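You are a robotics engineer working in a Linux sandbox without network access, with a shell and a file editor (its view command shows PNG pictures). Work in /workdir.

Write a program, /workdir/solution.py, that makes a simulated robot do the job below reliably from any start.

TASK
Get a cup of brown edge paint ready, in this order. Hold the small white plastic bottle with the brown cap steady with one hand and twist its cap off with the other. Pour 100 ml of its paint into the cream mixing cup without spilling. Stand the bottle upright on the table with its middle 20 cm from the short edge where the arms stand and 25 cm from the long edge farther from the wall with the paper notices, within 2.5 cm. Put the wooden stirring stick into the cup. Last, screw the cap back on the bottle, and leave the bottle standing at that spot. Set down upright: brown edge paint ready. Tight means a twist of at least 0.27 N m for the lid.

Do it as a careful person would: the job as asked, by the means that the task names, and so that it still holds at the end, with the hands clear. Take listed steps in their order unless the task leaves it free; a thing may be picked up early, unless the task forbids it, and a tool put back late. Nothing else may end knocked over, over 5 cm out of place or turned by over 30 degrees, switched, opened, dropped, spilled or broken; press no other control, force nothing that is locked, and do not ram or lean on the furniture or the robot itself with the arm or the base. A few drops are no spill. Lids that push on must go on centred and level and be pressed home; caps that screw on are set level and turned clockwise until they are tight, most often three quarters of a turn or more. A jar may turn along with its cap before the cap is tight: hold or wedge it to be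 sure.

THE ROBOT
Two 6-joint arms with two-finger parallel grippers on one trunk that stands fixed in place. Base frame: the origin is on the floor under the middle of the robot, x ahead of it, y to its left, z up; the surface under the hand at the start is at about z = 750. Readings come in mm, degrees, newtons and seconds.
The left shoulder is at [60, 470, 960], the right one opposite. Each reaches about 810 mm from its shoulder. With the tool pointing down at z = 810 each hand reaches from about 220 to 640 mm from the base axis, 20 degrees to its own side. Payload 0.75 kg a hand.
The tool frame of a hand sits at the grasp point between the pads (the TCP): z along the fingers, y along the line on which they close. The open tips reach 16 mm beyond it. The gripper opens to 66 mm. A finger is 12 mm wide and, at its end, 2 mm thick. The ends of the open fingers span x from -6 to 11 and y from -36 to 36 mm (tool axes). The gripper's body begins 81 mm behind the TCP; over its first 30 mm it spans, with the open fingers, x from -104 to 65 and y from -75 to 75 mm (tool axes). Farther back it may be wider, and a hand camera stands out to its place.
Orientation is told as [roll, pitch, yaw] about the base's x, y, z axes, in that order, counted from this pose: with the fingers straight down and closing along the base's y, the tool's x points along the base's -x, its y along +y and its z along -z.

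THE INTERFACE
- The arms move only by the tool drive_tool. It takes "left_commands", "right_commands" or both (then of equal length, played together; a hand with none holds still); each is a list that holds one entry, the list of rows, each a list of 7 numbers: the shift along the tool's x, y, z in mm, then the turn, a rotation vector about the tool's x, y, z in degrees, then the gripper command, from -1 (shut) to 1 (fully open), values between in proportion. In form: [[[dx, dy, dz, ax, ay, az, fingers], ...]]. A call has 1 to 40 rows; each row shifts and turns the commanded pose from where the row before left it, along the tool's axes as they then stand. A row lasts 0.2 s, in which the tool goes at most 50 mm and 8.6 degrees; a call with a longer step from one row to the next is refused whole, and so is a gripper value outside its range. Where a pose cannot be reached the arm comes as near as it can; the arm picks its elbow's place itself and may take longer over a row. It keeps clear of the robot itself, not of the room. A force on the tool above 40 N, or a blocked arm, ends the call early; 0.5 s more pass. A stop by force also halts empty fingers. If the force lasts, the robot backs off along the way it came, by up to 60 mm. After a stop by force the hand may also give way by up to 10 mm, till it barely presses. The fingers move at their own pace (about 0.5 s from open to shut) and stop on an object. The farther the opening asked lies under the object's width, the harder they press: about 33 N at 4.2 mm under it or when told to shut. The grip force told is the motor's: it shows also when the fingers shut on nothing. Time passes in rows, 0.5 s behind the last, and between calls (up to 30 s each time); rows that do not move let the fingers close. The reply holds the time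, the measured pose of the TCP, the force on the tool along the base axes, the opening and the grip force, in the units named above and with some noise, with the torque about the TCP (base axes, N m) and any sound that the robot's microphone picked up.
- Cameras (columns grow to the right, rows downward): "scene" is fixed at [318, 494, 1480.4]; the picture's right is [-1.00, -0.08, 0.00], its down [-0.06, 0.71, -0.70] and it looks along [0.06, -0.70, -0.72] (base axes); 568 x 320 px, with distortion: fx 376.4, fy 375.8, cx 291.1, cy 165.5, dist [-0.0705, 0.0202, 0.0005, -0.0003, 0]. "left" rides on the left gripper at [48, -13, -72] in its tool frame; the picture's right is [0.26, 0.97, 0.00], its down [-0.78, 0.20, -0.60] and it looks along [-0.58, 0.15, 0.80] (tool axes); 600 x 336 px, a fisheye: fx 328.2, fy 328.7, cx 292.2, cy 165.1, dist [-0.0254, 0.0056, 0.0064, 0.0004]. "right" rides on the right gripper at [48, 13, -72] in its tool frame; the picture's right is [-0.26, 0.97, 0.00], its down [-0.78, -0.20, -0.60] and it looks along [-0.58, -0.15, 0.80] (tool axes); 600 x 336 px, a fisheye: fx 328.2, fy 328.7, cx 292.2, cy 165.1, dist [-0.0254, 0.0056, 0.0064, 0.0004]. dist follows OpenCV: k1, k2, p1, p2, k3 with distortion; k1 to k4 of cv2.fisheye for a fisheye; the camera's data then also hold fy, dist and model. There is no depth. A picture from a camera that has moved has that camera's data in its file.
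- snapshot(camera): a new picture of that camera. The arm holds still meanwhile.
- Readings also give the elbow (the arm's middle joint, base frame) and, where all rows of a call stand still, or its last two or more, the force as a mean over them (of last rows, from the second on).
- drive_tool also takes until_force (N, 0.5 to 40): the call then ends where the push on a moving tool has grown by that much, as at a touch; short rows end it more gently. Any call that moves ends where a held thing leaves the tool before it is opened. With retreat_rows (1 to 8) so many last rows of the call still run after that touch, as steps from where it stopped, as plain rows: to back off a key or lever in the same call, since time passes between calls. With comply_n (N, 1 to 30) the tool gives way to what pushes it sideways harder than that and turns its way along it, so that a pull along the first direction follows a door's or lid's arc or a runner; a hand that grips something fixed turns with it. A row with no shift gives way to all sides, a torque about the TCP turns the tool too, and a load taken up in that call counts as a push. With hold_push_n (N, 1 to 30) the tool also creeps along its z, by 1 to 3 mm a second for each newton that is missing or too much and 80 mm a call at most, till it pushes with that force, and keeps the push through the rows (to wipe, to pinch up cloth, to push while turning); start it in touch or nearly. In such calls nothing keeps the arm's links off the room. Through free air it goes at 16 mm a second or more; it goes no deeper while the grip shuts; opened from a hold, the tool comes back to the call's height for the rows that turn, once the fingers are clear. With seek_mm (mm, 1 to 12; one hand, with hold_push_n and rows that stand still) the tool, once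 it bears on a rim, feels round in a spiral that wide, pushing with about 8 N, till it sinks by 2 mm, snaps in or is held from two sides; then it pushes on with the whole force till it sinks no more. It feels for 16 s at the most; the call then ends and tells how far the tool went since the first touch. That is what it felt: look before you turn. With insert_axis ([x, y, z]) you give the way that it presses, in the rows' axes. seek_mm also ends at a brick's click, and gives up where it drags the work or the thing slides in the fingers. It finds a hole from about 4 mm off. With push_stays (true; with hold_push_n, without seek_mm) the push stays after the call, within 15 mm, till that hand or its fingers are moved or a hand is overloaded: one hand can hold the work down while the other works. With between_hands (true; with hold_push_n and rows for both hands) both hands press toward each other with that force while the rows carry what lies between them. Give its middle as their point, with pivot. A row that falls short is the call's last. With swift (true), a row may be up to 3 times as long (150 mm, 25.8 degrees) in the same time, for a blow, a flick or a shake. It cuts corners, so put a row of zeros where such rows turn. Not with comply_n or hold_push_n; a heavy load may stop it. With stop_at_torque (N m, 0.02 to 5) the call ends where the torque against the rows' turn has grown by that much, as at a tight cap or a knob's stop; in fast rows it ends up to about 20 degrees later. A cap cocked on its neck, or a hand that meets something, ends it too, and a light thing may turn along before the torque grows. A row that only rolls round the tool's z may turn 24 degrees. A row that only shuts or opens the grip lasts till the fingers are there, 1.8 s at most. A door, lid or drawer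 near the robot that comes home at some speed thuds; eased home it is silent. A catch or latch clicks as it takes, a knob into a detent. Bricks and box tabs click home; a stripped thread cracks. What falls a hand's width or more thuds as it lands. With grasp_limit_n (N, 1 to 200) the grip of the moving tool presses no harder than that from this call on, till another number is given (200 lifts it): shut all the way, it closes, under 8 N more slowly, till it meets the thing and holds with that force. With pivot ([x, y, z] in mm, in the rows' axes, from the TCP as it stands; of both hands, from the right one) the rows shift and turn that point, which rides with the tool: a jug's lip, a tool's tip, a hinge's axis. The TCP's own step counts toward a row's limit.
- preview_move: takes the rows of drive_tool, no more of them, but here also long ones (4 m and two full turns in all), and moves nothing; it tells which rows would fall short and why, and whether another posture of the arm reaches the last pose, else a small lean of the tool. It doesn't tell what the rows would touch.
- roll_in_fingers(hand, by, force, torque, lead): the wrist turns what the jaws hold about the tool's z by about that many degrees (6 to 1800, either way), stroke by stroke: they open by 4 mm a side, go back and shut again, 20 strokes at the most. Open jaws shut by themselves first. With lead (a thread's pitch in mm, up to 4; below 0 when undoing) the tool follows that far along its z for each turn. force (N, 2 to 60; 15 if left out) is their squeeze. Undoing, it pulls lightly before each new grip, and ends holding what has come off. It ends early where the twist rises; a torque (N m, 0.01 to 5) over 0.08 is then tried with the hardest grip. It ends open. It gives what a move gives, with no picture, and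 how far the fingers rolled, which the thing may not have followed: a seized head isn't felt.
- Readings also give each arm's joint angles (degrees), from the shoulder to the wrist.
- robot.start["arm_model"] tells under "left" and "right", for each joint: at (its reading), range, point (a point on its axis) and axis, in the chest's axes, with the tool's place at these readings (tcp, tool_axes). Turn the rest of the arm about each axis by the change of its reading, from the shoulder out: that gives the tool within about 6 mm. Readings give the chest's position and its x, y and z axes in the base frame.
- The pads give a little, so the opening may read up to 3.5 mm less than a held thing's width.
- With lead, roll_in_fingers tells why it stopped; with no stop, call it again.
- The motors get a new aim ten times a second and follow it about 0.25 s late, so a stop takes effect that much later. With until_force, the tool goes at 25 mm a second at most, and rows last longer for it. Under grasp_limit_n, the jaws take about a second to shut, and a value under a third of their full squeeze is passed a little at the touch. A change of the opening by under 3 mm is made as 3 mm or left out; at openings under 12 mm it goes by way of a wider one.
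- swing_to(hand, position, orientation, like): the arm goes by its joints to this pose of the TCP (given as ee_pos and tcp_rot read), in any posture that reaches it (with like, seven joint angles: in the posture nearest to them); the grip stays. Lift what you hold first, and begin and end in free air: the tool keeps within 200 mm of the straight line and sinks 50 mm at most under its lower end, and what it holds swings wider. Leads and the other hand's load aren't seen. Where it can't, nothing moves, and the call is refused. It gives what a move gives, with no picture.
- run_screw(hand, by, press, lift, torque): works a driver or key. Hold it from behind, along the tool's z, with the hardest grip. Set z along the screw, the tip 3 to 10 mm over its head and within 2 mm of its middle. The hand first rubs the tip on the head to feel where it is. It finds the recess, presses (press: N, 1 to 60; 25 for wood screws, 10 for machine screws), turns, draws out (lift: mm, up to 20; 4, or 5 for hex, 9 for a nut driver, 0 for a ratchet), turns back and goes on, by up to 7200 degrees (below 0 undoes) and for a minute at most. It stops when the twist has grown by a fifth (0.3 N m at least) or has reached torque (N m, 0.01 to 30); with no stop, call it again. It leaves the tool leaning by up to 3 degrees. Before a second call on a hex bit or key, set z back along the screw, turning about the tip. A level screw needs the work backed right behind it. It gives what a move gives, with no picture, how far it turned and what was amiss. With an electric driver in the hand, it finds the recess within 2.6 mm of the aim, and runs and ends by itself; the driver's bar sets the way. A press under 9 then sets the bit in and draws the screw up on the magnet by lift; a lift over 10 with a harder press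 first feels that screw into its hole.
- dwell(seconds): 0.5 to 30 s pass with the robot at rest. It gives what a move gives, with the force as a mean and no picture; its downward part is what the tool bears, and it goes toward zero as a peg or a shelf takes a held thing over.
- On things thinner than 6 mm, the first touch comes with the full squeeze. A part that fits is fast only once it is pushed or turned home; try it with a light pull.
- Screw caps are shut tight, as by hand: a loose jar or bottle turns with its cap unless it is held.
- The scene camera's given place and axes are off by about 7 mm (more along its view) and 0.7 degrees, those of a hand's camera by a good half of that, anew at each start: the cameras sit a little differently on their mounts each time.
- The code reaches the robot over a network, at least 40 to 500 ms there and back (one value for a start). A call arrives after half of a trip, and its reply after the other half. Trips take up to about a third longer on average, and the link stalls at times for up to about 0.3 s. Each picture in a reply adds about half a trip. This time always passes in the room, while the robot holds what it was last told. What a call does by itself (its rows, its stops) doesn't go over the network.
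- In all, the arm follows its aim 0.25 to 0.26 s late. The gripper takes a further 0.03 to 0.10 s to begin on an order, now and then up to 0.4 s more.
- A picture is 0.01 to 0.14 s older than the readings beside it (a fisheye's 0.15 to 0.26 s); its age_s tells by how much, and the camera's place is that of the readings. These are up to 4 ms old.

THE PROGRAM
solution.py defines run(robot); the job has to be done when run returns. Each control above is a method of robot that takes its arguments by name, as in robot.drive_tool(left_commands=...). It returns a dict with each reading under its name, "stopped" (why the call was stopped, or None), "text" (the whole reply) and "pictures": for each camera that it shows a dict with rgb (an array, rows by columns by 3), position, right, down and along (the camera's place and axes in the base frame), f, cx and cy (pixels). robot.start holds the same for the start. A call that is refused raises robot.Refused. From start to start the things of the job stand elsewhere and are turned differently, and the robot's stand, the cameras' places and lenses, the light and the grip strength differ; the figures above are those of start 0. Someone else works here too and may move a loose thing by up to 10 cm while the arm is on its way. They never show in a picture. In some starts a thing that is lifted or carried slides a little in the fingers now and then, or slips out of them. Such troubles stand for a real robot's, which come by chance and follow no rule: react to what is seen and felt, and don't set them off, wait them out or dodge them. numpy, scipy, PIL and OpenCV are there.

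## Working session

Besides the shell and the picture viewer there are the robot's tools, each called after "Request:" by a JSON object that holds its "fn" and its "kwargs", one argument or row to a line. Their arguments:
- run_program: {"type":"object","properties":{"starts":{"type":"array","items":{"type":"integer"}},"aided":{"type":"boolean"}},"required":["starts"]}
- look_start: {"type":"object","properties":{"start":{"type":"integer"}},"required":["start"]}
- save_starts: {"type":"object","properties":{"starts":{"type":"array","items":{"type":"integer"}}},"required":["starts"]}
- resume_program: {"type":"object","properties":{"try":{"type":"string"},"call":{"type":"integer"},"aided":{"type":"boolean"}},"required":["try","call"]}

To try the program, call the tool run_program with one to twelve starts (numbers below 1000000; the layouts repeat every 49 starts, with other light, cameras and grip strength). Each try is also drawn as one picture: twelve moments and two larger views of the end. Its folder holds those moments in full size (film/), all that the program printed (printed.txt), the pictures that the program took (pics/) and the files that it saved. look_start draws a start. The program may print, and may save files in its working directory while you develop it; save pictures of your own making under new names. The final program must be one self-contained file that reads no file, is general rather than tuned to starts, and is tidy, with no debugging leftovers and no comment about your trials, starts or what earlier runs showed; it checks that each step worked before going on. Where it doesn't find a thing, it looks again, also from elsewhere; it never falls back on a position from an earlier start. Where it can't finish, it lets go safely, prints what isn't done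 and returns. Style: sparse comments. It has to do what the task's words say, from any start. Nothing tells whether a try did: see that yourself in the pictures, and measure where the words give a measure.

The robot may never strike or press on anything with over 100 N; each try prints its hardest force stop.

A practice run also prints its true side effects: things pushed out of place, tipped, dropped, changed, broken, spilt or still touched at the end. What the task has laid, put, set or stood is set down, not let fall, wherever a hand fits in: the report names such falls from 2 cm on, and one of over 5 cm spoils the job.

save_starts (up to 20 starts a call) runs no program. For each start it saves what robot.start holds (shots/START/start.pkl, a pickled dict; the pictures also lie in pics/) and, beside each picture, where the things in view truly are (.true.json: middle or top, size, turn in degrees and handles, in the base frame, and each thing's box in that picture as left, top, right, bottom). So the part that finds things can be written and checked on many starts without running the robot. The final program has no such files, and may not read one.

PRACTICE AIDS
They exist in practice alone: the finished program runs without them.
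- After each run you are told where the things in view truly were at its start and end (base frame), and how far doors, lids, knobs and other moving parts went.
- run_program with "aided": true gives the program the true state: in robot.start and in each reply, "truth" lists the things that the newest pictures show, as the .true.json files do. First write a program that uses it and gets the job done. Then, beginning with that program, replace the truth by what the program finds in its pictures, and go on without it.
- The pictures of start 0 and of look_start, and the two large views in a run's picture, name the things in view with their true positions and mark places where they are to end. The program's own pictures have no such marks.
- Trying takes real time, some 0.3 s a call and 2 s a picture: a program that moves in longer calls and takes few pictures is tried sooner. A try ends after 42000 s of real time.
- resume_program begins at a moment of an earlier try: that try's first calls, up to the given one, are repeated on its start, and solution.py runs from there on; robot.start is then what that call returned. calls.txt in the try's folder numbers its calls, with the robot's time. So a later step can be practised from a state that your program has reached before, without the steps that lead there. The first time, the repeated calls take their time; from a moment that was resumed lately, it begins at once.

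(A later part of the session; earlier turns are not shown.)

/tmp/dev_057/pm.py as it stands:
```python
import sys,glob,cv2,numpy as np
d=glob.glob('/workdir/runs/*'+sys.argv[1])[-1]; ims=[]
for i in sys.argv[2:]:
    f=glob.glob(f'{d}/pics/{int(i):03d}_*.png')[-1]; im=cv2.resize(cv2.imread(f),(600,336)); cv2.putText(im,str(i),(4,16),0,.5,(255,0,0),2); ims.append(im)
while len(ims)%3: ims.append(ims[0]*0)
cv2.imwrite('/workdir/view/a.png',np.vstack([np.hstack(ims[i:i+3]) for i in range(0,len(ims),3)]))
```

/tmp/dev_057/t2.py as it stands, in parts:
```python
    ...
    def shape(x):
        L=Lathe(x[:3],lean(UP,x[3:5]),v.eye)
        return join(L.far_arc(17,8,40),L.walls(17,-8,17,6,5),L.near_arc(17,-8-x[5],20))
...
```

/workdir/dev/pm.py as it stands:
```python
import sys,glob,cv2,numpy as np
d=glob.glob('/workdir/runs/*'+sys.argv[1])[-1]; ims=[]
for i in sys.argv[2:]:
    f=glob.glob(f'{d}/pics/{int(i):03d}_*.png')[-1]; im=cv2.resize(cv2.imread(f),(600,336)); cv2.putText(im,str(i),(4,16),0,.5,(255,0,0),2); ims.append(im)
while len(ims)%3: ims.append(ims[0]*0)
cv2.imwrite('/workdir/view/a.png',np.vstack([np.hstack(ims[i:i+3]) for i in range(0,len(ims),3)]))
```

View /workdir/runs/065_start44120/film.png

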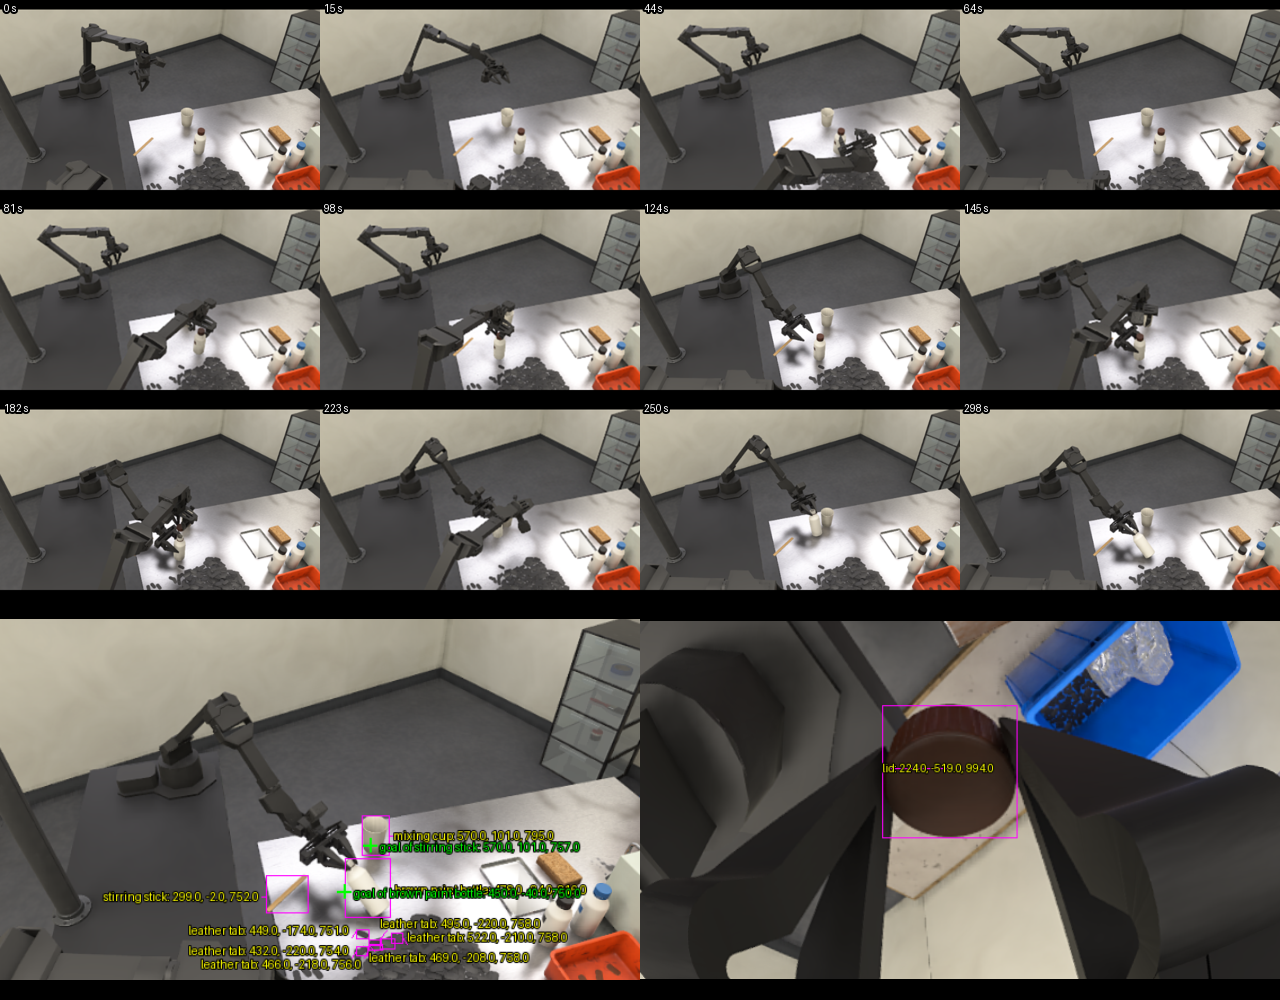

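```bash
cd /workdir; python dev/pm.py 065_start44120 102 150 152 154 166 176; python - <<'EOF'
import pickle,numpy as np
np.set_printoptions(precision=1,suppress=True,linewidth=200)
L=pickle.load(open('runs/065_start44120/log.pkl','rb'))
for n in list(range(84,90))+list(range(120,141)):
    name,k,o=L[n]
    print(n,name,{a:(np.shape(b) if isinstance(b,list) else b) for a,b in k.items()},o.get('clock'),o.get('left_ee_pos'),o.get('left_tcp_rot'),o.get('left_grip_width'),o.get('left_gripper_force'),o.get('left_ft_force'),o.get('stopped'))
EOF
cat dev/motion.py | sed -n '/def grip/,/def relax/p' | head -80
```

```text
84 snapshot {'camera': 'left'} None None None None None None None
85 drive_tool {'left_commands': (1, 5, 7)} 134.9 [438.4, -122.9, 833.3] [22.5, -82.8, -80.2] 66.1 0.0 [-12.4, 18.5, 8.3] None
86 drive_tool {'left_commands': (1, 1, 7)} 135.7 [438.5, -123.1, 833.6] [22.7, -82.8, -80.5] 66.1 0.0 [-0.8, 2.6, 2.0] None
87 drive_tool {'left_commands': (1, 1, 7)} 137.3 [438.7, -123.0, 833.7] [22.9, -82.9, -80.6] 50.9 32.5 [-0.6, 2.6, 2.5] None
88 drive_tool {'right_commands': (1, 1, 7)} 138.3 [438.7, -123.1, 833.8] [22.9, -82.9, -80.7] 50.9 32.3 [-0.6, 1.0, 2.8] None
89 drive_tool {'right_commands': (1, 29, 7)} 144.8 [438.6, -123.1, 833.8] [23.1, -83.0, -80.8] 50.9 32.8 [-1.4, 1.3, 1.3] None
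120 drive_tool {'right_commands': (1, 6, 7)} 181.6 [438.8, -123.4, 833.8] [24.4, -83.2, -82.1] 50.9 32.5 [-1.4, 2.1, 0.4] None
121 snapshot {'camera': 'right'} None None None None None None None
122 snapshot {'camera': 'scene'} None None None None None None None
123 drive_tool {'right_commands': (1, 40, 7)} 191.3 [438.9, -123.5, 833.8] [24.1, -83.2, -81.8] 50.9 32.5 [2.7, -1.5, 1.2] None
124 drive_tool {'right_commands': (1, 2, 7)} 192.4 [438.8, -123.5, 833.8] [24.1, -83.2, -81.8] 50.9 32.3 [2.7, -2.5, -0.5] None
125 drive_tool {'right_commands': (1, 1, 7)} 193.4 [438.8, -123.5, 833.8] [24.1, -83.1, -81.8] 50.9 32.3 [1.3, -2.7, -0.4] None
126 snapshot {'camera': 'right'} None None None None None None None
127 drive_tool {'left_commands': (1, 14, 7)} 197.2 [476.9, 20.7, 859.4] [15.7, -82.9, -64.0] 51.7 32.5 [4.8, -7.8, 0.3] None
128 snapshot {'camera': 'left'} None None None None None None None
129 drive_tool {'left_commands': (1, 10, 7)} 201.8 [484.4, 27.4, 885.3] [-79.3, -61.9, 27.9] 33.1 31.5 [-8.2, 7.8, 6.5] None
130 snapshot {'camera': 'left'} None None None None None None None
131 drive_tool {'left_commands': (1, 10, 7)} 205.1 [474.5, 17.6, 896.1] [21.2, -83.7, -69.9] 31.5 32.3 [8.6, -9.8, -6.1] None
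132 drive_tool {'right_commands': (1, 1, 7)} 205.9 [474.4, 17.7, 896.1] [21.3, -83.7, -70.0] 31.5 32.5 [9.0, -8.1, -5.9] None
133 drive_tool {'left_commands': (1, 1, 7)} 206.8 [474.5, 17.8, 896.1] [20.6, -83.7, -69.3] 31.2 32.0 [0.6, -2.0, -0.9] None
134 drive_tool {'right_commands': (1, 21, 7)} 211.7 [474.2, 17.6, 896.3] [20.6, -83.7, -69.3] 30.8 30.1 [1.6, -1.9, 0.0] None
135 snapshot {'camera': 'scene'} None None None None None None None
136 drive_tool {'right_commands': (1, 36, 7)} 220.4 [474.0, 17.6, 896.3] [20.8, -83.8, -69.5] 30.4 28.8 [0.7, -1.7, -0.2] None
137 drive_tool {'right_commands': (1, 1, 7)} 221.2 [474.0, 17.6, 896.3] [20.8, -83.8, -69.5] 30.4 29.6 [0.2, -1.3, 0.3] None
138 snapshot {'camera': 'right'} None None None None None None None
139 drive_tool {'left_commands': (1, 6, 7)} 223.4 [465.5, 29.6, 896.2] [78.4, -86.6, -137.6] 29.6 26.2 [9.2, -10.7, 3.1] None
140 snapshot {'camera': 'left'} None None None None None None None
    def grip(self, opening, rows=1, **options):
        self.fingers = float(np.clip(opening / 33.0 - 1, -1, 1))
        return self.play([self.cmd] * rows, **options)
```

View /workdir/view/a.png

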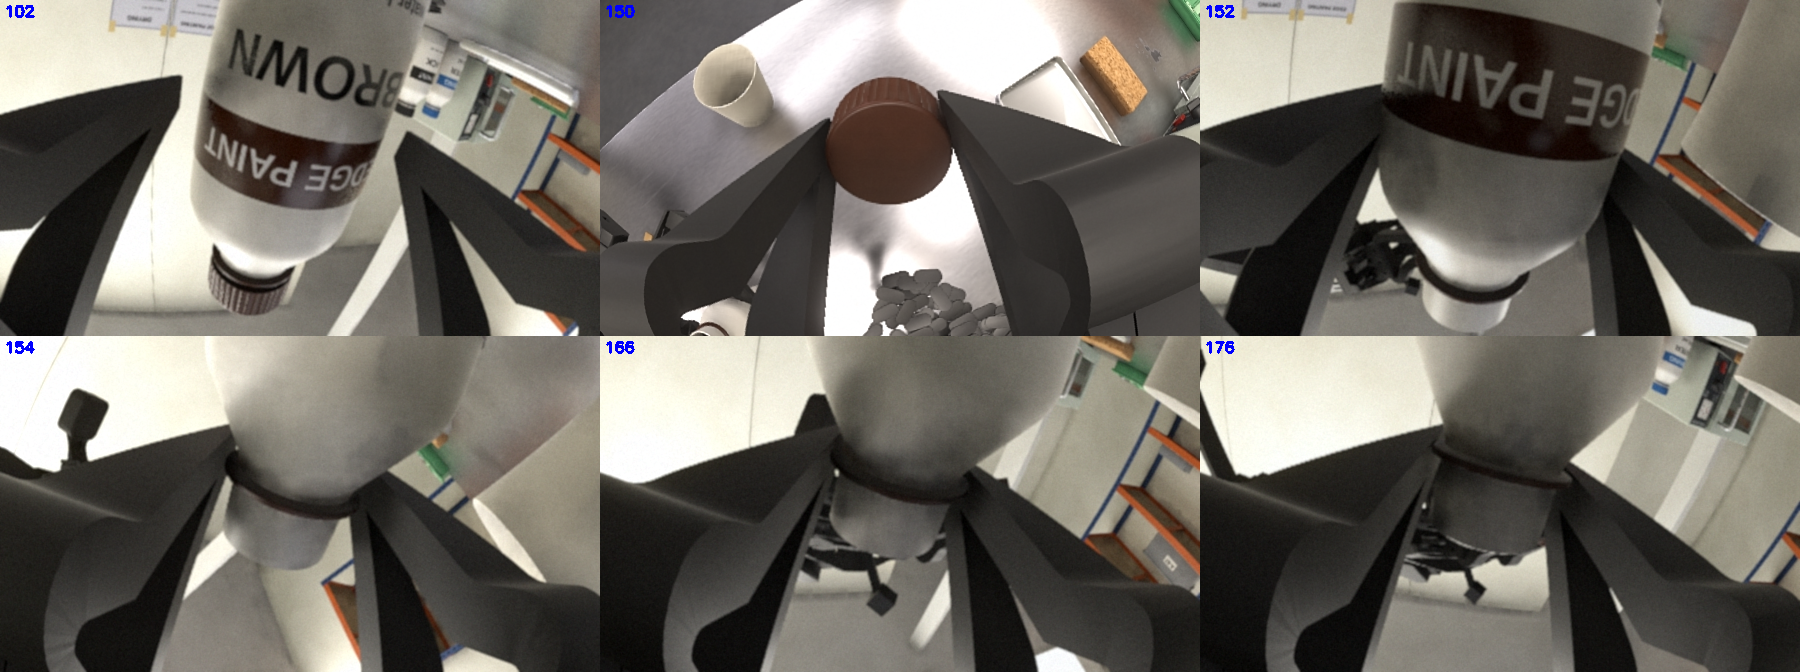

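```bash
cd /workdir; cut -c1-230 runs/065_start29416/notes.txt | grep -v "^ *File\|^    [a-z~^]\|^ *[~^]\|^$\| watch \| pour [0-9]\|learn \| plan \| down " | awk '/truth/{if($0==last)next; last=$0} {print}' | sed -n '1,135p'
```

```text
#0 0s ===== survey
      scene truth bottle[512, -105, 824]/0 cup[583, -4, 795]/0 stick[323, 89, 752]/0 lid[512, -105, 893]/0
      left truth bottle[512, -105, 824]/0 cup[583, -4, 795]/0 stick[323, 89, 752]/0 lid[512, -105, 893]/0
#13 28s dq 4 [ 0.4 -0.1 -0.2 -1.9 -0.4 -3.2] [0.6 0.3 0.4 0.2 0.2 0.5]
      left truth bottle[512, -105, 824]/0 cup[583, -4, 795]/0 stick[323, 89, 752]/0
#15 33s corner [205.3  158.63   0.11   0.15] 38 38
#17 40s corner [204.23 159.02  -0.03   0.5 ] 31 35
      right truth bottle[512, -105, 824]/0 cup[583, -4, 795]/0 stick[323, 89, 752]/0 lid[512, -105, 893]/0
#26 71s dq 4 [ 1.  -0.   0.3 -2.3 -1.9  1.5] [0.2 0.4 0.6 0.1 0.3 0.5]
      scene truth bottle[512, -105, 824]/0 cup[583, -4, 795]/0 stick[323, 89, 752]/0
#28 76s survey [ 514.51 -105.1   898.  ] [584.66  -4.1  840.  ] [205.41 158.47   0.28] [406.62 -90.56 898.  ] 0
#28 76s ===== make_room
#28 76s ===== uncap
      left truth bottle[512, -105, 824]/0 cup[583, -4, 795]/0 stick[323, 89, 752]/0 lid[512, -105, 893]/0
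#34 91s sight left [ 516.68 -105.87  898.31] [ 1.45 -0.96] 0.77 tool [-57.65   1.3   80.25] dq [ 0.4  0.  -0.3 -1.8 -0.4 -3.3]
      scene truth bottle[512, -105, 824]/0 cup[583, -4, 795]/0 stick[323, 89, 752]/0 lid[512, -105, 893]/0
      left truth bottle[512, -105, 824]/0 cup[583, -4, 795]/0 stick[323, 89, 752]/0 lid[512, -105, 893]/0
#42 100s sight left [ 515.73 -106.09  898.15] [ 0.28 -0.4 ] 0.7 tool [-70.11  -1.27  37.49] dq [ 0.4  0.  -0.4 -1.8 -0.5 -3.3]
#51 111s sight left [ 518.48 -107.29  900.76] [0.18 0.67] 0.69 tool [-79.02   2.29  15.37] dq [ 0.4  0.1 -0.5 -1.7 -0.4 -3.2]
#58 122s closed left 49.5
      left truth bottle[481, -120, 826]/6 cup[583, -4, 795]/0 stick[323, 89, 752]/0 lid[475, -126, 895]/6
#60 125s bottle in hand [13.71 13.23 -6.07 -0.79  0.43] 0.62 0.52 [-67.57   1.07 -15.99]
      right truth bottle[468, -120, 826]/4 cup[583, -4, 795]/0 stick[323, 89, 752]/0 lid[465, -124, 895]/4
#73 146s sight right [ 470.74 -126.37  901.22] [-0.95 -2.94] 0.86 tool [ -1.46 -10.15  75.35] dq [ 0.9  0.3  0.1 -2.4 -1.6  1.6]
#78 154s cap [ 470.74 -126.37  938.22] [-0.78 -0.92 -0.63] [ 39.08  38.9   54.03   2.29  88.67 159.51] [ 0.04  0.    0.11 -0.16  0.22  0.08] [ 0.13 -0.62  0.66  0.18 -0.36  0.  ] [[-0.08  0.62 -0.69 -0.17  0.04 -0.03]
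 [-0.13  2.91  0.25  0.4   0.61 -0.15]]
      right truth bottle[467, -120, 826]/4 cup[583, -4, 795]/0 stick[323, 89, 752]/0 lid[465, -125, 895]/4
#80 155s sight right [ 469.48 -126.63  899.05] [-0.81 -2.47] 0.83 tool [ 1.45 -0.34 36.38] dq [ 0.9  0.5 -0.2 -2.5 -1.4  1.7]
#88 166s cap [ 469.48 -126.63  901.05] [ 1.16 -0.07 12.54] [ 38.83  38.14  59.8    2.98  81.88 159.39] [-0.25 -1.31 -0.05  0.46  0.17 -0.02] [ 0.78  2.41  0.82 -1.15  0.11 -0.35] [[-0.53 -1.1  -0.76  0.23 -0.29 -0.03]
 [-0.13  2.91  0.25  0.69  0.47  0.45]]
      right truth bottle[466, -120, 824]/1 cup[583, -4, 795]/0 stick[323, 89, 752]/0 lid[466, -121, 894]/1
#90 168s sight right [ 470.93 -122.81  898.4 ] [1.1  0.69] 0.82 tool [ 4.41 -3.71 15.15] dq [ 0.9  0.4  0.  -2.6 -1.5  1.7]
#98 178s cap [ 470.93 -122.81  900.4 ] [ 4.12 -2.56 11.94] [ 38.71  39.23  58.15   2.92  82.34 158.7 ] [-0.62 -1.28  0.02  0.35 -0.12 -0.93] [ 1.15  2.38  0.75 -1.04 -0.35  1.58] [[-0.53 -1.1  -0.77  0.23 -0.14 -0.65]
 [-0.13  2.91  0.25  0.69  0.45  0.45]]
      right truth bottle[467, -119, 824]/0 cup[583, -4, 795]/0 stick[323, 89, 752]/0 lid[467, -119, 894]/0
#100 180s sight right [ 472.66 -121.37  898.26] [1.22 0.97] 0.81 tool [ 3.56 -3.97 14.56] dq [ 0.8  0.2  0.2 -2.6 -1.6  1.6]
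#108 190s cap [ 472.66 -121.37  900.26] [ 4.76 -3.23 12.44] [ 38.6   39.97  56.82   3.1   83.02 158.6 ] [-0.76 -1.26 -0.11  0.48  0.02 -1.05] [ 1.29  2.36  0.88 -1.17 -0.47  1.7 ] [[-0.53 -1.1  -0.77  0.23 -0.17 -0.65]
 [-0.13  2.91  0.39  0.69  0.64  0.45]]
      right truth bottle[468, -118, 824]/1 cup[583, -4, 795]/0 stick[323, 89, 752]/0 lid[469, -118, 894]/1
#110 192s sight right [ 474.52 -120.5   898.52] [1.63 1.39] 0.81 tool [ 2.72 -4.21 14.17] dq [ 0.8  0.2  0.3 -2.7 -1.6  1.6]
#118 202s cap [ 474.52 -120.5   900.52] [ 5.36 -3.28 12.34] [ 38.66  40.67  55.56   2.78  83.58 158.22] [-0.67 -1.14 -0.29  0.12  0.08 -1.38] [ 1.2   2.24  1.06 -0.76 -0.72  2.03] [[-0.53 -1.1  -0.77  0.23  0.09 -0.65]
 [-0.13  2.91  0.25  0.56  0.76  0.45]]
#120 203s sight right [ 474.78 -120.89  898.45] [1.7  1.18] 0.82 tool [ 1.41 -6.15 13.99] dq [ 0.8  0.1  0.3 -2.7 -1.6  1.6]
#128 214s cap [ 474.78 -120.89  900.45] [ 4.1  -4.99 11.54] [ 38.56  40.77  55.56   2.84  84.12 158.54] [-0.74 -1.07 -0.27  0.15  0.62 -1.02] [ 1.27  2.17  0.02 -0.45 -0.26  1.67] [[-0.53 -1.1  -0.62  0.23  0.07 -0.65]
 [-0.13  2.91  0.25  0.56  0.59  0.45]]
#130 215s sight right [ 474.53 -121.48  898.06] [1.09 0.66] 0.78 tool [ 1.57 -6.99 14.19] dq [ 0.8  0.1  0.4 -2.7 -1.6  1.6]
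#138 226s cap [ 474.53 -121.48  900.06] [ 5.38 -3.61 11.49] [ 38.47  40.58  56.04   3.1   83.19 158.48] [-0.8  -1.17 -0.08  0.39 -0.11 -1.06] [ 1.33  2.27  0.85 -1.08 -0.32  1.71] [[-0.53 -1.1  -0.77  0.23  0.07 -0.65]
 [-0.13  2.91  0.25  0.69  0.36  0.45]]
      right truth bottle[468, -118, 824]/0 cup[583, -4, 795]/0 stick[323, 89, 752]/0 lid[469, -118, 894]/0
#140 227s sight right [ 473.91 -122.04  897.82] [0.49 0.35] 0.75 tool [-0.28 -7.08 13.62] dq [ 0.8  0.1  0.4 -2.7 -1.6  1.6]
      right truth bottle[466, -119, 824]/0 cup[583, -4, 795]/0 stick[323, 89, 752]/0 lid[467, -120, 894]/0
#143 232s sight right [ 472.47 -123.1   899.88] [0.63 0.57] 0.82 tool [-0.99  0.05 54.84] dq [ 0.8  0.   0.5 -2.7 -1.7  1.6]
#149 241s cap [ 472.47 -123.1   936.88] [-0.05  0.04  1.07] [ 39.2   40.14  51.76   3.    89.37 146.32] [-0.09  0.03 -0.25  0.26  0.27 -0.08] [-0.08 -3.14 -0.18 -0.14 -0.13 -0.19] [[-0.16  0.57 -0.35 -0.    0.05 -0.07]
 [ 0.18  3.13  0.26  0.29  0.1   0.21]]
      right truth bottle[466, -120, 825]/0 cup[583, -4, 795]/0 stick[323, 89, 752]/0 lid[466, -121, 894]/0
#151 242s sight right [ 472.01 -123.63  899.69] [0.38 0.22] 0.82 tool [-0.63 -0.16 37.3 ] dq [ 0.8  0.1  0.4 -2.7 -1.8  1.6]
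#159 253s cap [ 472.01 -123.63  901.69] [ 0.97 -0.27  0.76] [ 39.15  40.83  57.29   2.85  83.05 145.86] [-0.13 -0.01 -0.13  0.1   0.   -0.53] [ 0.66 -0.03  0.24  0.14 -0.34  1.18] [[-0.53 -0.   -0.17 -0.28  0.05 -0.65]
 [ 0.18  3.13  0.72  0.26  0.27  0.21]]
      right truth bottle[467, -119, 824]/1 cup[583, -4, 795]/0 stick[323, 89, 752]/0 lid[468, -119, 894]/1
#161 255s sight right [ 472.78 -122.51  897.84] [-0.1   0.14] 0.76 tool [ 1.26 -0.81  5.06] dq [ 0.8  0.1  0.4 -2.8 -1.8  1.6]
#169 265s cap [ 472.78 -122.51  899.84] [ 1.11 -3.54  1.66] [ 39.19  40.82  57.52   2.16  82.96 146.4 ] [-0.15 -0.44  0.49 -0.59 -0.06 -0.04] [ 0.68 -2.69  0.11  0.04 -0.21  0.69] [[-0.53 -0.73 -0.26 -0.28  0.05 -0.65]
 [ 0.18  2.82  0.25  0.64  0.23  0.21]]
      right truth bottle[467, -118, 824]/0 cup[583, -4, 795]/0 stick[323, 89, 752]/0 lid[468, -119, 894]/0
#171 266s sight right [ 474.77 -121.47  898.86] [3.1  1.26] 0.72 tool [ 6.12  0.13 -0.55] dq [ 0.8  0.1  0.4 -2.8 -1.9  1.6]
#179 277s cap [ 474.77 -121.47  900.86] [1.42 0.99 4.42] [ 39.27  41.58  55.38   2.79  83.92 146.33] [-0.02 -0.19 -0.5  -0.    0.16 -0.02] [-0.08  0.41 -1.05 -0.55  0.45  0.67] [[-0.46 -0.35  0.23 -0.43 -0.73 -0.61]
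 [ 0.09  2.56  1.2   0.55  0.23  0.21]]
      right truth bottle[470, -117, 824]/1 cup[583, -4, 795]/0 stick[323, 89, 752]/0 lid[471, -117, 894]/1
#181 278s sight right [ 476.65 -120.2   898.24] [0.76 0.51] 0.74 tool [0.5  0.11 6.7 ] dq [ 0.8  0.1  0.5 -2.8 -1.8  1.7]
#189 288s cap [ 476.65 -120.2   900.24] [ -0.84  -5.45 -13.17] [ 39.16  42.94  56.41   2.02  83.06 146.2 ] [-0.1   0.52  1.59 -0.77 -0.95 -0.11] [ 0.63  0.53 -0.86  0.22  0.39  0.76] [[-0.53 -1.05  0.38 -0.43 -0.73 -0.65]
 [ 0.09  2.56  0.83  0.66  0.68  0.21]]
      right truth bottle[471, -116, 824]/1 cup[583, -4, 795]/0 stick[323, 89, 752]/0 lid[472, -116, 894]/1
#191 289s sight right [ 477.72 -119.38  897.89] [2.8  1.25] 0.72 tool [  6.68   0.41 -12.02] dq [ 0.8  0.   0.6 -2.8 -1.7  1.7]
#199 300s cap [ 477.72 -119.38  899.89] [ 1.05 -1.3  -7.76] [ 39.02  43.81  53.81   2.97  84.27 145.57] [-0.24  0.99 -0.31  0.17  0.07 -0.71] [ 0.77 -4.29  0.94  0.4  -1.09  1.36] [[-0.53 -0.3  -0.77 -0.63 -0.01 -0.65]
 [ 0.09  3.3   0.51  0.66  1.02  0.21]]
      right truth bottle[474, -114, 826]/2 cup[583, -4, 795]/0 stick[323, 89, 752]/0 lid[476, -113, 895]/2
#201 301s sight right [ 482.43 -116.47  899.08] [3.06 1.69] 0.74 tool [ 4.2   1.38 -6.26] dq [ 0.7  0.1  0.5 -2.8 -1.9  1.7]
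#209 312s cap [ 482.43 -116.47  901.08] [3.07 3.01 4.6 ] [ 38.91  44.9   49.18   3.68  86.79 144.73] [-0.27  0.63 -2.04  0.85  0.93 -1.45] [ 0.8   0.2   1.79 -0.21 -1.28  2.1 ] [[-0.53 -0.39 -0.29 -0.54  0.35 -0.65]
 [ 0.09  2.69  0.25  0.53  0.58  0.21]]
      right truth bottle[472, -116, 825]/1 cup[583, -4, 795]/0 stick[323, 89, 752]/0 lid[473, -115, 894]/1
#211 314s sight right [ 479.46 -119.02  897.57] [0.91 0.55] 0.8 tool [-9.44 -6.23 12.69] dq [ 0.7  0.   0.5 -2.9 -2.   1.7]
      right truth bottle[466, -120, 825]/1 cup[583, -4, 795]/0 stick[323, 89, 752]/0 lid[466, -120, 895]/1
#214 318s sight right [ 474.27 -122.78  898.51] [0.74 0.46] 0.8 tool [-3.49 -1.21 64.86] dq [ 0.7  0.   0.5 -2.9 -2.1  1.7]
#221 329s cap [ 474.27 -122.78  935.51] [-0.01  0.14  1.53] [ 39.2   40.12  51.92   2.97  88.98 130.28] [-0.02 -0.48  0.57  0.09 -0.58 -0.07] [ 0.33 -2.82  0.11 -0.28 -0.11 -0.05] [[-0.3  -0.07 -0.28 -0.17  0.35 -0.26]
 [ 0.19  2.96  1.08  0.23  0.29  0.08]]
      right truth bottle[465, -120, 826]/1 cup[583, -4, 795]/0 stick[323, 89, 752]/0 lid[466, -121, 895]/1
#223 330s sight right [ 472.48 -124.35  897.68] [0.65 0.3 ] 0.81 tool [-3.85 -3.62 41.14] dq [ 0.7  0.1  0.4 -2.9 -2.1  1.7]
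#231 341s cap [ 472.48 -124.35  899.68] [ 0.78  0.62 -0.79] [ 39.2   40.87  57.92   2.92  82.41 130.55] [-0.01 -0.03  0.21  0.02 -0.53  0.21] [-0.18 -0.25 -0.27  0.02  0.14 -0.29] [[-0.3   0.26  0.21 -0.17 -0.38 -0.26]
 [ 0.18  2.9   0.61  0.23  0.35  0.29]]
      right truth bottle[465, -121, 826]/1 cup[583, -4, 795]/0 stick[323, 89, 752]/0 lid[466, -121, 895]/1
#233 342s sight right [ 470.75 -125.51  898.81] [-1.99 -1.87] 0.76 tool [-1.43 -1.61 -1.18] dq [ 0.8  0.1  0.4 -2.9 -1.8  1.7]
#241 352s cap [ 470.75 -125.51  900.81] [ 1.47  1.58 -0.44] [ 39.25  40.47  58.31   2.94  82.15 130.59] [ 0.02  0.2  -0.28  0.04 -0.33  0.21] [-0.22 -0.48 -0.48 -0.05 -0.02 -0.09] [[-0.14  0.42  0.05 -0.17 -0.15 -0.31]
 [ 0.21  2.85  0.57  0.23  0.27  0.24]]
      right truth bottle[465, -121, 826]/1 cup[583, -4, 795]/0 stick[323, 89, 752]/0 lid[465, -121, 896]/1
#243 354s sight right [ 472.23 -124.37  899.49] [1.56 1.18] 0.78 tool [-1.1  -0.75  1.47] dq [ 0.8  0.2  0.3 -2.9 -1.9  1.7]
#245 357s cap [ 472.23 -124.37  901.49] [-0.28 -0.16  0.42] [ 39.24  40.63  57.66   2.88  83.21 130.23] [ 0.02 -0.03 -0.03 -0.03  0.14 -0.13] [-0.23 -0.4  -0.53  0.03  0.02 -0.11] [[-0.14  0.4   0.05 -0.17 -0.21 -0.31]
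 [ 0.24  2.85  0.5   0.23  0.27  0.17]]
#247 358s sight right [ 472.08 -124.32  899.26] [1.07 0.71] 0.81 tool [ 0.02 -0.5   2.65] dq [ 0.8  0.2  0.3 -2.9 -2.   1.7]
#248 360s cap width 32.4
#249 365s STOPPED drive_tool stopped in row 18 (right hand): the arm was blocked (hand on the other arm); the commanded pose is now the measured one
#254 375s cap width 32.4
#258 388s pulled [ 2.34  1.43 23.49] 0.11
      right truth bottle[465, -117, 825]/4 cup[583, -4, 795]/0 stick[323, 89, 752]/0 lid[469, -123, 961]/4
#260 390s sight right [ 474.51 -126.69  895.23] [ 0.72 -3.13] 0.81 tool [-0.75  1.08 78.36] dq [ 0.8  0.2  0.3 -3.  -1.8  1.7]
#260 390s ===== pour
      scene truth bottle[465, -117, 825]/4 cup[583, -4, 795]/0 stick[323, 89, 752]/0 lid[470, -123, 962]/4
#261 390s pour way [90. 78. 65. 62. 62. 58. 56. 50. 43. 36. 26. 16.] 21 23 40 None [ -42.   53.   77.   27.  -42. -102.] [25. 50. 49. 47. 44. 83.]
      right truth bottle[464, -118, 825]/4 cup[583, -4, 795]/0 stick[323, 89, 752]/0 lid[648, -73, 939]/50
#266 405s rim (([587.5 ,  -6.66, 840.88]), ([ 0.26, -0.95]), ([586.73,  -4.43, 840.  ]), np.float64(0.7392996108949417))
      left truth bottle[493, -63, 847]/5 cup[583, -4, 795]/0 stick[323, 89, 752]/0 lid[648, -73, 939]/50
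#268 408s bottle in hand [  7.67 -13.32   3.15   0.45  -4.54] 0.69 0.59 [-51.8   -0.23  -9.82]
      left truth bottle[503, -71, 839]/29 cup[583, -4, 795]/0 stick[323, 89, 752]/0 lid[648, -72, 939]/50
#270 414s bottle in hand [ 0.09 -0.24  0.01  0.05 -0.2 ] 0.75 0.65 [-44.44   4.32 -20.29]
      right truth bottle[500, -73, 845]/30 cup[583, -4, 795]/0 stick[323, 89, 752]/0 lid[648, -71, 938]/50
      left truth bottle[507, -66, 858]/44 cup[583, -4, 795]/0 stick[323, 89, 752]/0 lid[648, -71, 937]/50
#280 427s bottle in hand [-0.51 -0.2  -0.87  0.06 -0.22] 0.77 0.67 [-44.44   4.32 -20.29]
      right truth bottle[507, -64, 857]/45 cup[583, -4, 795]/0 stick[323, 89, 752]/0 lid[648, -72, 935]/50
#288 438s cup from lip [ 0.2  -2.19 -0.1 ]
      left truth bottle[514, -62, 866]/51 cup[583, -4, 795]/0 stick[323, 89, 752]/0 lid[648, -72, 935]/50
#290 440s bottle in hand [-0.37 -0.32 -0.7  -0.04  0.03] 0.71 0.61 [-44.44   4.32 -20.29]
      right truth bottle[516, -55, 858]/52 cup[583, -4, 795]/0 stick[323, 89, 752]/0 lid[647, -72, 934]/50
#298 451s cup from lip [0.25 0.79 1.06]
      right truth bottle[515, -59, 869]/54 cup[583, -4, 795]/0 stick[323, 89, 752]/0 lid[647, -72, 934]/50
      right truth bottle[518, -54, 866]/57 cup[583, -4, 795]/0 stick[323, 89, 752]/0 lid[647, -72, 934]/50
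      right truth bottle[517, -54, 869]/60 cup[583, -4, 795]/0 stick[323, 89, 752]/0 lid[647, -72, 934]/50
      right truth bottle[520, -54, 874]/63 cup[583, -4, 795]/0 stick[323, 89, 752]/0 lid[647, -72, 934]/50
      right truth bottle[520, -53, 875]/66 cup[583, -4, 795]/0 stick[323, 89, 752]/0 lid[647, -72, 934]/50
      right truth bottle[522, -53, 879]/69 cup[583, -4, 795]/0 stick[323, 89, 752]/0 lid[647, -72, 934]/50
      right truth bottle[522, -54, 881]/72 cup[583, -4, 795]/0 stick[323, 89, 752]/0 lid[647, -72, 933]/50
      right truth bottle[521, -55, 885]/74 cup[583, -4, 795]/0 stick[323, 89, 752]/0 lid[647, -72, 933]/50
      right truth bottle[522, -52, 883]/75 cup[583, -4, 795]/0 stick[323, 89, 752]/0 lid[647, -72, 933]/50
      right truth bottle[521, -52, 882]/77 cup[583, -4, 795]/0 stick[323, 89, 752]/0 lid[647, -72, 933]/50
      right truth bottle[520, -55, 893]/78 cup[583, -4, 795]/0 stick[323, 89, 752]/0 lid[647, -72, 933]/50
      right truth bottle[524, -54, 888]/80 cup[583, -4, 795]/0 stick[323, 89, 752]/0 lid[647, -72, 933]/50
      right truth bottle[521, -56, 893]/81 cup[583, -4, 795]/0 stick[323, 89, 752]/0 lid[647, -72, 933]/50
      right truth bottle[520, -57, 895]/82 cup[583, -4, 795]/0 stick[323, 89, 752]/0 lid[647, -72, 933]/50
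```

```bash
cd /workdir; cut -c1-200 runs/065_start29416/notes.txt | grep -v "^ *File\|^    [a-z~^]\|^ *[~^]\|^$\| watch \| pour [0-9]\|learn \| down \|^ \[" | awk '/truth/{if($0==last)next; last=$0} {print}' | sed -n '/===== stand_bottle/,$p' | grep -v "s cap \[" | sed 's/ dq .*//; s/cup\[583, -[24], 795\]\/0//; s/stick\[[^]]*\]\/[0-9]*//' | head -90
```

```text
#353 515s ===== stand_bottle
      scene truth bottle[506, -73, 850]/5   lid[224, -443, 992]/9
#355 522s plan carry the bottle 15 gap 33 [-63.  48.  86. -28. -35.  29.]
      left truth bottle[405, -81, 826]/7   lid[223, -444, 991]/9
#357 526s bottle in hand [ 0.46 -0.74 -0.92 -0.43  2.44] 0.7 0.6 [-44.44   4.32 -20.29]
      left truth bottle[434, -67, 824]/0   lid[222, -444, 990]/9
#371 548s sight left [439.83 -68.6  897.25] [ 1.81 -1.4 ] 0.67 tool [-20.7   41.5   72.37]
#371 548s spot [407.92 -90.23 898.  ] [439.83 -68.6  897.25]
#372 550s plan the bottle 12 gap 40 [-56.  54.  88.  -0. -41.   5.]
      left truth bottle[434, -67, 824]/0   lid[221, -444, 990]/9
#374 554s sight left [438.65 -67.36 897.88] [-0.76  0.61] 0.66 tool [-52.64  -1.43  76.66]
      scene truth bottle[434, -67, 824]/0   lid[221, -444, 990]/9
      left truth bottle[434, -67, 824]/0   lid[221, -444, 991]/9
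#384 565s sight left [438.85 -67.81 898.  ] [ 0.42 -0.84] 0.85 tool [-69.11   5.71  37.79]
#393 576s sight left [438.46 -67.01 896.97] [ 0.1  -0.38] 0.87 tool [-71.99   6.73  10.53]
#403 590s closed left 52.3
#403 590s plan carry the bottle 8 gap 40 [-58.  51.  89.   4. -40.  12.]
      left truth bottle[397, -91, 842]/12   lid[221, -444, 991]/9
#405 593s bottle in hand [-5.53  2.18 -2.96 -1.24  4.59] 0.49 0.51 [-70.15  13.73 -14.36]
      left truth bottle[422, -78, 824]/0   lid[221, -444, 991]/9
#419 614s sight left [427.41 -79.91 898.02] [ 0.57 -0.82] 0.73 tool [-36.42  52.55  70.19]
#419 614s spot [408.12 -90.12 898.  ] [427.41 -79.91 898.02]
#420 616s plan the bottle 11 gap 40 [-57.  54.  87.  -0. -41.   5.]
#422 618s sight left [426.37 -78.88 897.55] [-0.73  0.35] 0.69 tool [-55.9    5.68  76.86]
      scene truth bottle[422, -78, 824]/0   lid[221, -444, 991]/9
      left truth bottle[422, -78, 824]/0   lid[221, -444, 991]/9
#432 631s sight left [427.31 -79.32 898.27] [ 0.61 -1.05] 0.8 tool [-69.47   7.47  38.32]
#441 642s sight left [426.53 -78.12 897.78] [ 0.09 -0.22] 0.84 tool [-71.96   7.74   9.69]
#451 655s closed left 53.0
#451 655s plan carry the bottle 7 gap 40 [-60.  51.  90.  -2. -41.  15.]
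      left truth bottle[398, -91, 838]/10   lid[221, -444, 991]/9
#453 658s bottle in hand [ -3.5   -3.09 -13.89  -0.56  -1.81] 0.35 0.35 [-64.92  16.32 -11.99]
      left truth bottle[420, -81, 824]/0   lid[221, -444, 991]/9
#467 679s sight left [426.32 -83.89 898.35] [ 0.73 -1.17] 0.81 tool [-31.34  41.74  76.74]
#467 679s spot [408.33 -90.18 898.  ] [426.32 -83.89 898.35]
#467 679s ===== put_stick_in
      scene truth bottle[420, -81, 824]/0   lid[221, -444, 991]/9
#471 688s stick [325.68  91.63  98.2 ]
#471 688s pinch left (180, 0, 15)
      left truth bottle[420, -81, 824]/0   lid[221, -444, 991]/9
#474 694s stick True [328.69  89.12  98.68] [0.24 0.91]
#479 701s stick True [328.08  89.85  98.55] [0.3 1. ]
#487 713s stick width 12.9 [-6.88  7.48  6.31] [ 1.63  0.79 -0.16]
      scene truth bottle[420, -81, 824]/0   lid[221, -444, 991]/9
#489 716s plan the cup 24 gap 21 [-51.  53.  62.  88.  33.  79.]
      scene truth bottle[420, -81, 824]/0   lid[221, -444, 991]/9
      left truth bottle[420, -81, 824]/0   lid[221, -444, 991]/9
      left truth bottle[420, -81, 824]/0   lid[221, -444, 991]/9
      left truth bottle[420, -81, 824]/0   lid[221, -444, 991]/9
#505 747s handle [584.11  -4.84 844.87] [639.43  -9.52 885.21] 0.3
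#505 747s ===== screw_cap
      right truth bottle[420, -81, 824]/0   lid[221, -444, 991]/9
#506 747s cap in hand (([ 3.52,  0.07, 13.71]), np.float64(-3.458530092475462), np.float64(0.7469512195121952)) [-0.18 -0.29  7.54]
#506 747s plan a free place 32 gap 40 [ 31.  64.  40.   5.  74. 149.]
#507 755s STOPPED drive_tool stopped in row 18 (right hand): the held thing left the tool; the commanded pose is now the measured one
#507 755s TROUBLE  self.lay_cap_aside()
<run_path>.Stuck: the right hand was stopped: stopped in row 18 (right hand): the held thing left the tool; the commanded pose is now the measured one
      scene truth bottle[420, -81, 824]/0  
#517 776s cap scene (([ 683.08, -201.49,  758.03]), ([-0.01,  0.01]), np.float64(1.0))
#521 781s cap scene (([ 683.08, -201.5 ,  758.03]), ([-0.01,  0.01]), np.float64(1.0))
#521 781s plan the cap 43 gap 40 [ 20.  64.  45.  16.  45. -27.]
      right truth bottle[420, -81, 824]/0   lid[678, -201, 758]/0
#523 787s cap right (([ 677.1 , -202.34,  755.81]), ([1.27, 1.09]), np.float64(1.0))
#532 799s cap right (([ 678.54, -202.21,  756.01]), ([ 0.51, -0.34]), np.float64(0.9072164948453608))
#537 805s cap right (([ 677.75, -202.85,  756.21]), ([-0.7 , -0.46]), np.float64(0.75))
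#544 813s cap right (([ 678.52, -201.92,  756.21]), ([0.59, 0.07]), np.float64(0.8269230769230769))
#552 827s plan a free place 8 gap 40 [ 29.  49.  78.  13.  24. -18.]
      scene truth bottle[420, -81, 824]/0  
#562 848s cap scene (([ 583.16, -148.28,  758.03]), ([-0.01, -0.01]), np.float64(1.0))
#562 848s plan the cap 14 gap 40 [ 29.  57.  55.   8.  56. -21.]
      right truth bottle[420, -81, 824]/0   lid[579, -148, 758]/0
#564 856s cap right (([ 579.87, -150.37,  757.05]), ([1.88, 1.37]), np.float64(0.9807692307692307))
#572 866s cap right (([ 579.99, -150.22,  757.23]), ([-0.02, -0.23]), np.float64(0.8461538461538461))
#578 874s cap right (([ 579.48, -150.61,  757.51]), ([-1.03, -0.78]), np.float64(0.7692307692307693))
#583 879s cap right (([ 579.81, -150.45,  757.14]), ([-0.08, -0.13]), np.float64(0.8269230769230769))
#593 896s plan a free place 10 gap 40 [ 30.  54.  62.   8.  51. -20.]
      scene truth bottle[420, -81, 824]/0  
#606 919s cap scene (([ 572.22, -143.84,  758.03]), ([ 0.  , -0.01]), np.float64(1.0))
#606 919s plan the cap 16 gap 40 [ 30.  55.  58.   8.  54. -21.]
      right truth bottle[420, -81, 824]/0   lid[568, -143, 758]/0
#608 927s cap right (([ 569.32, -145.73,  756.75]), ([1.35, 0.81]), np.float64(0.9807692307692307))
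#617 939s cap right (([ 569.46, -145.7 ,  757.22]), ([1.24, 1.37]), np.float64(0.9038461538461539))
#624 947s cap right (([ 568.99, -146.46,  757.46]), ([-0.1 , -0.73]), np.float64(0.75))
#631 955s cap right (([ 569.46, -146.17,  757.27]), ([0.35, 0.03]), np.float64(0.7884615384615384))
#645 977s plan a free place 11 gap 40 [34. 55. 61. -9. 53. 38.]
      scene truth bottle[420, -81, 824]/0  
#658 1002s cap scene (([ 566.91, -148.88,  758.03]), ([0., 0.]), np.float64(1.0))
#658 1002s plan the cap 16 gap 40 [ 30.  54.  61.   8.  52. -21.]
      right truth bottle[420, -81, 824]/0   lid[563, -148, 758]/0
#660 1010s cap right (([ 563.68, -150.64,  757.3 ]), ([1.14, 1.41]), np.float64(1.0))
```

```bash
cd /workdir; sed -n 186,346p dev/finish.py; sed -n 262,332p dev/steps.py
```

```text
        if not self.sight_handle(self.look("left")) and not self.scan(self.sight_handle, arm):
            raise Stuck("the stick is not seen in the cup")

    def pinch_cap(self):
        """Take the cap from the table; tells whether the hand has it."""
        arm, aimed = self.right, self.cap
        path, R = self.plan(arm, self.cap_grasps(self.cap + 3 * UP, (0, 15, 30)), "the cap", need=5, touching=("table", "cap"))
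        self.travel(arm, path[0])
        for reach, high in ((130, 40), (20, 18), (10, 18), (10, 18)):
            if not self.spot_cap(self.look("right"), self.cap, reach) or norm((self.cap - aimed)[:2]) > 20:
                break
            self.check(arm, arm.go(self.cap + high * UP - CAP_DEPTH * R[:, 2], R, speed=8, settle=0.7))
        else:
            if self.press_down(arm, 17, 32):
                self.check(arm, arm.go(arm.p - 1.5 * UP, least=0, speed=4, free=False))
                arm.grip(0)
                arm.up, arm.load = UP @ arm.R, np.array([[0, 0, CAP_DEPTH, 19]])
                if arm.width > 28 and not arm.go(arm.p + 70 * UP, speed=8, free=False):
                    arm.holds, self.cap = "cap", None
                    return True
        arm.grip(66)
        self.check(arm, arm.go([*arm.p[:2], TABLE + 110], least=0.4, speed=12, free=False))
        return False

    def take_cap(self):
        """End with the cap square in the right hand; from afar it is taken aslant and first laid down nearer."""
        arm = self.right
        if self.left.holds:
            self.set_down(self.mouth)
        self.park(self.left)
        arm.grip(66)
        for _ in range(5):
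            self.find_again("cap", arm)
            if self.pinch_cap():
                if arm.up[2] < -0.99:
                    return self.park(arm)
                self.lay_cap_aside()
        raise Stuck("the cap could not be picked up")

    def held_cap(self):
        arm, view = self.right, self.own_view(self.right)
        if arm.width < 28:
            raise Stuck("the cap has slipped out of the hand")
        hide_hand(view, arm, np.zeros(3), np.eye(3), but_cap=True)
        return find_held_cap(view)

    def cap_askew(self):
        """Measure how the cap lies in the right hand, and tell whether it has slid or tipped there."""
        arm, found = self.right, self.held_cap()
        note("cap in hand", found and (found.place, np.degrees(-found.axis[0]), found.share), arm.load[0, :3])  #D
        if found:
            arm.load[0, :3], arm.up = found.place, found.axis if abs(found.axis[0]) > 0.045 else -UP
        return abs(arm.load[0, 0]) > OFF_CENTRE or arm.load[0, 2] > CAP_DEPTH + 6 or abs(arm.up[0]) > 0.07

    def cap_opening(self):
        return self.right.load[0, :3] - 8 * self.right.up

    def cap_offset(self):
        """Where the held cap's opening is, from the bottle's mouth."""
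        return self.right.p + self.right.R @ self.cap_opening() - self.mouth

    def cap_pose(self, R, axis, tilt, aside, high, along=0):
        """The right hand's pose with the cap tilted about axis, its opening so far toward its low side and so high over the mouth."""
        R = rot(tilt * axis) @ R @ between(self.right.up, -UP)
        return self.mouth + aside * np.cross(axis, UP) + high * UP + along * axis - R @ self.cap_opening(), R

    def hooks(self):
        for cost, _, R in self.cap_grasps(self.mouth + CAP_SEAT * UP, (0,), -140):
            for axis in (R[:, 0], -R[:, 0]):
                poses = [self.cap_pose(R, axis, *at) for at in ((0, 0, 60), (HOOK, 2.5, 22), (HOOK, -5, -6), (0, 0, -15))]
                yield cost - 10 * np.cross(axis, UP) @ self.left.R[:, 2], poses, (R, axis)

    def seat_cap(self, way):
        """Hook the tilted cap's low side over the neck, then level it; tells whether it sank on and stayed put in the fingers."""
        arm = self.right
        if not self.sight_bottle(arm, 36):
            raise Stuck("the bottle's mouth is not in sight")
        self.check(arm, arm.go(*self.cap_pose(*way, HOOK, 2.5, 22), speed=8, settle=1.0))
        self.sight_bottle(arm, 6)
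        self.check(arm, arm.go(*self.cap_pose(*way, HOOK, 2.5, 8), speed=4, settle=0.7))
        for at in ((HOOK, 2.5, -3), (HOOK, -2, -4.5, 2.5), (HOOK, -3.5, -5.5, -2.5), (HOOK, -5, -6), (0, -4, -7.5), (0, 0, -14)):
            self.check(arm, arm.go(*self.cap_pose(*way, *at), speed=2, turn=1.5, free=False))
            note("hook", self.cap_offset(), arm.force.round())  #D
        found = self.held_cap()
        note("seated", found and (found.place, np.degrees(-found.axis[0])))  #D
        return self.cap_offset()[2] < -4.5 and not (found and norm(found.axis - arm.up) > 0.25)

    def centre_on_cap(self):
        """Grip the seated cap anew, so that the wrist turns it about its own axis."""
        arm, left = self.right, self.left
        arm.relax()
        on_bottle = (arm.p + arm.R @ arm.load[0, :3] - left.p) @ left.R
        arm.grip(CAP_GAPE, rows=2)
        cap = left.p + left.R @ on_bottle
        self.look("right")  #D
        self.check(arm, arm.go(cap + CAP_DEPTH * UP, between(arm.R[:, 2], -UP) @ arm.R, speed=4, settle=0.7))
        self.look("right")  #D
        arm.relax()
        arm.grip(0)
        arm.load[0, :3], arm.up = (cap - arm.p) @ arm.R * [1, 0, 1], -UP
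        self.check(arm, arm.go(arm.p - (self.cap_offset()[2] + 14) * UP, speed=2, free=False))
        note("centred", arm.load[0, :3], arm.width, self.cap_offset(), arm.force.round())  #D
        self.look("right")  #D

    def tighten(self):
        """Turn the cap till it resists firmly; tells whether it went far enough for that to mean tight."""
        arm, turned, slack, twists, seat = self.right, 0, 3, [0], self.cap_offset()
        while turned < 700 and twists[-1] < TWIST and sum(twist > 0.25 for twist in twists) < 30:
            before = arm.q[5]
            if before > 160:
                arm.relax()
                if self.pull_cap():
                    return False
                self.shift_grip(-150)
                continue
            if slack < 3:
                self.roll(np.clip((TWIST + 0.06 - arm.twist) / WRIST_SPRING, 0.6, 3))
                slack = slack + 1 if abs(arm.twist) < 0.13 else 0
            elif self.roll(min(168 - before, 50), 5 if turned < 180 else 1.5, stop_at_torque=0.12):
                slack = 0
            turned += arm.q[5] - before
            twists.append(arm.twist)
            note("twist", turned, arm.twist, self.cap_offset(), arm.reply.get("sound"))  #D
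            # A cap that only lies on the rim wanders off as it turns.
            if norm((self.cap_offset() - seat)[:2]) > 8:
                return False
        self.look("right")  #D
        print(f"[{turned:.0f}]", end=" ")  #D
        self.tightness = max(twists)
        return turned > 180 and self.tightness > 0.34

    def screw_cap(self):
        arm, regrips = self.right, 0
        for _ in range(8):
            if arm.holds == "cap" and regrips < REGRIPS and self.cap_askew():
                regrips += 1
                self.lay_cap_aside()
            if not arm.holds and not self.capped:
                self.take_cap()
            self.uncap()
            path, way = self.plan(arm, self.hooks(), "the bottle's mouth", touching=("bottle", "arm"))
            self.travel(arm, path[0])
            if self.cap_askew() and regrips < REGRIPS:
                continue
            if self.seat_cap(way):
                arm.holds = "thread"
                if abs(arm.load[0, 0]) > OFF_CENTRE or abs(arm.up[0]) > 0.07:
                    self.centre_on_cap()
                if self.tighten():
                    self.capped = True
                    return
                if arm.holds == "thread":
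                    self.unscrew()
            arm.relax()
            self.check(arm, arm.go(arm.p + 45 * UP, speed=6, free=False))
            # The cap may have tipped the bottle in the left hand; let go, it stands straight again.
            self.park(arm)
            self.set_down(self.mouth)
        raise Stuck("the cap does not take the thread")

    def leave(self):
                return
            note("cup shift", arm.name, round(best[0]), self.cup, best[2])  #D
            self.shift_cup(arm, *best[1:])
            self.find_again("cup", arm)

    def hold_bottle(self):
        """End with the left hand holding the bottle on the table, where the right hand can stand over it."""
        arm, place = self.left, None
        if not arm.holds:
            if self.capped and self.grasp_cost(self.mouth) > 48:
                self.carry_by_cap(self.work_spot())
            place = None if self.under_right(self.mouth) else self.work_spot()
            self.take_bottle()
        if not self.under_right(self.mouth) or self.bottle_lifted():
            self.carry(arm, self.work_spot() if place is None else place)

    def bottle_lifted(self):
        return norm(self.left.p + self.left.R @ self.left.mouth - self.mouth) > 15

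    def roll(self, angle, step=8.0, **options):
        """Turn the right hand about its own axis, clockwise from above."""
        arm, rows = self.right, math.ceil(abs(angle) / step)
        arm.goal = arm.goal + [0, 0, 0, 0, 0, angle]
        return arm.play(arm.cmd + np.outer(np.arange(1, rows + 1) / rows, [0, 0, 0, 0, 0, angle]), **options)

    def shift_grip(self, angle):
        arm = self.right
        arm.relax()
        arm.grip(CAP_GAPE, rows=2)
        self.check(arm, self.roll(angle))
        arm.grip(0)

    def pull_cap(self):
        """Lift the cap, unless the bottle follows it."""
        arm, p, level = self.right, self.right.p, self.left.p[2]
        for lift in (10, 18, 26):
            stopped = arm.go(p + lift * UP, speed=4, free=False)
            note("pulled", arm.p - p, self.left.p[2] - level)  #D
            if stopped or self.left.p[2] > level + 2.5:
                break
            if arm.p[2] > p[2] + 11 and arm.width > 28:
                arm.holds, self.capped = "cap", False
                return True
        arm.go(p, speed=4, free=False)
        return False

    def unscrew(self):
        arm = self.right
        for _ in range(4):
            note("cap width", arm.width)  #D
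            if not 28 < arm.width < 36:
                raise Stuck("the cap is not between the fingers")
            stopped = self.roll(-166 - arm.goal[5])
            arm.relax()
            if not stopped and self.pull_cap():
                return
            self.shift_grip(160 - arm.goal[5])
        raise Stuck("the cap does not come off")

    def uncap(self):
        arm = self.right
        self.hold_bottle()
        if self.capped:
            self.reach_cap((0,), 160)
            arm.grip(0)
            arm.holds, arm.up, arm.load = "thread", UP @ arm.R, np.array([[*(self.mouth + CAP_SEAT * UP - arm.p) @ arm.R, 19]])
            self.unscrew()
            self.back_off(arm, 40)
            if not self.sight_bottle(arm, 10):
                raise Stuck("the bottle does not look open")
```

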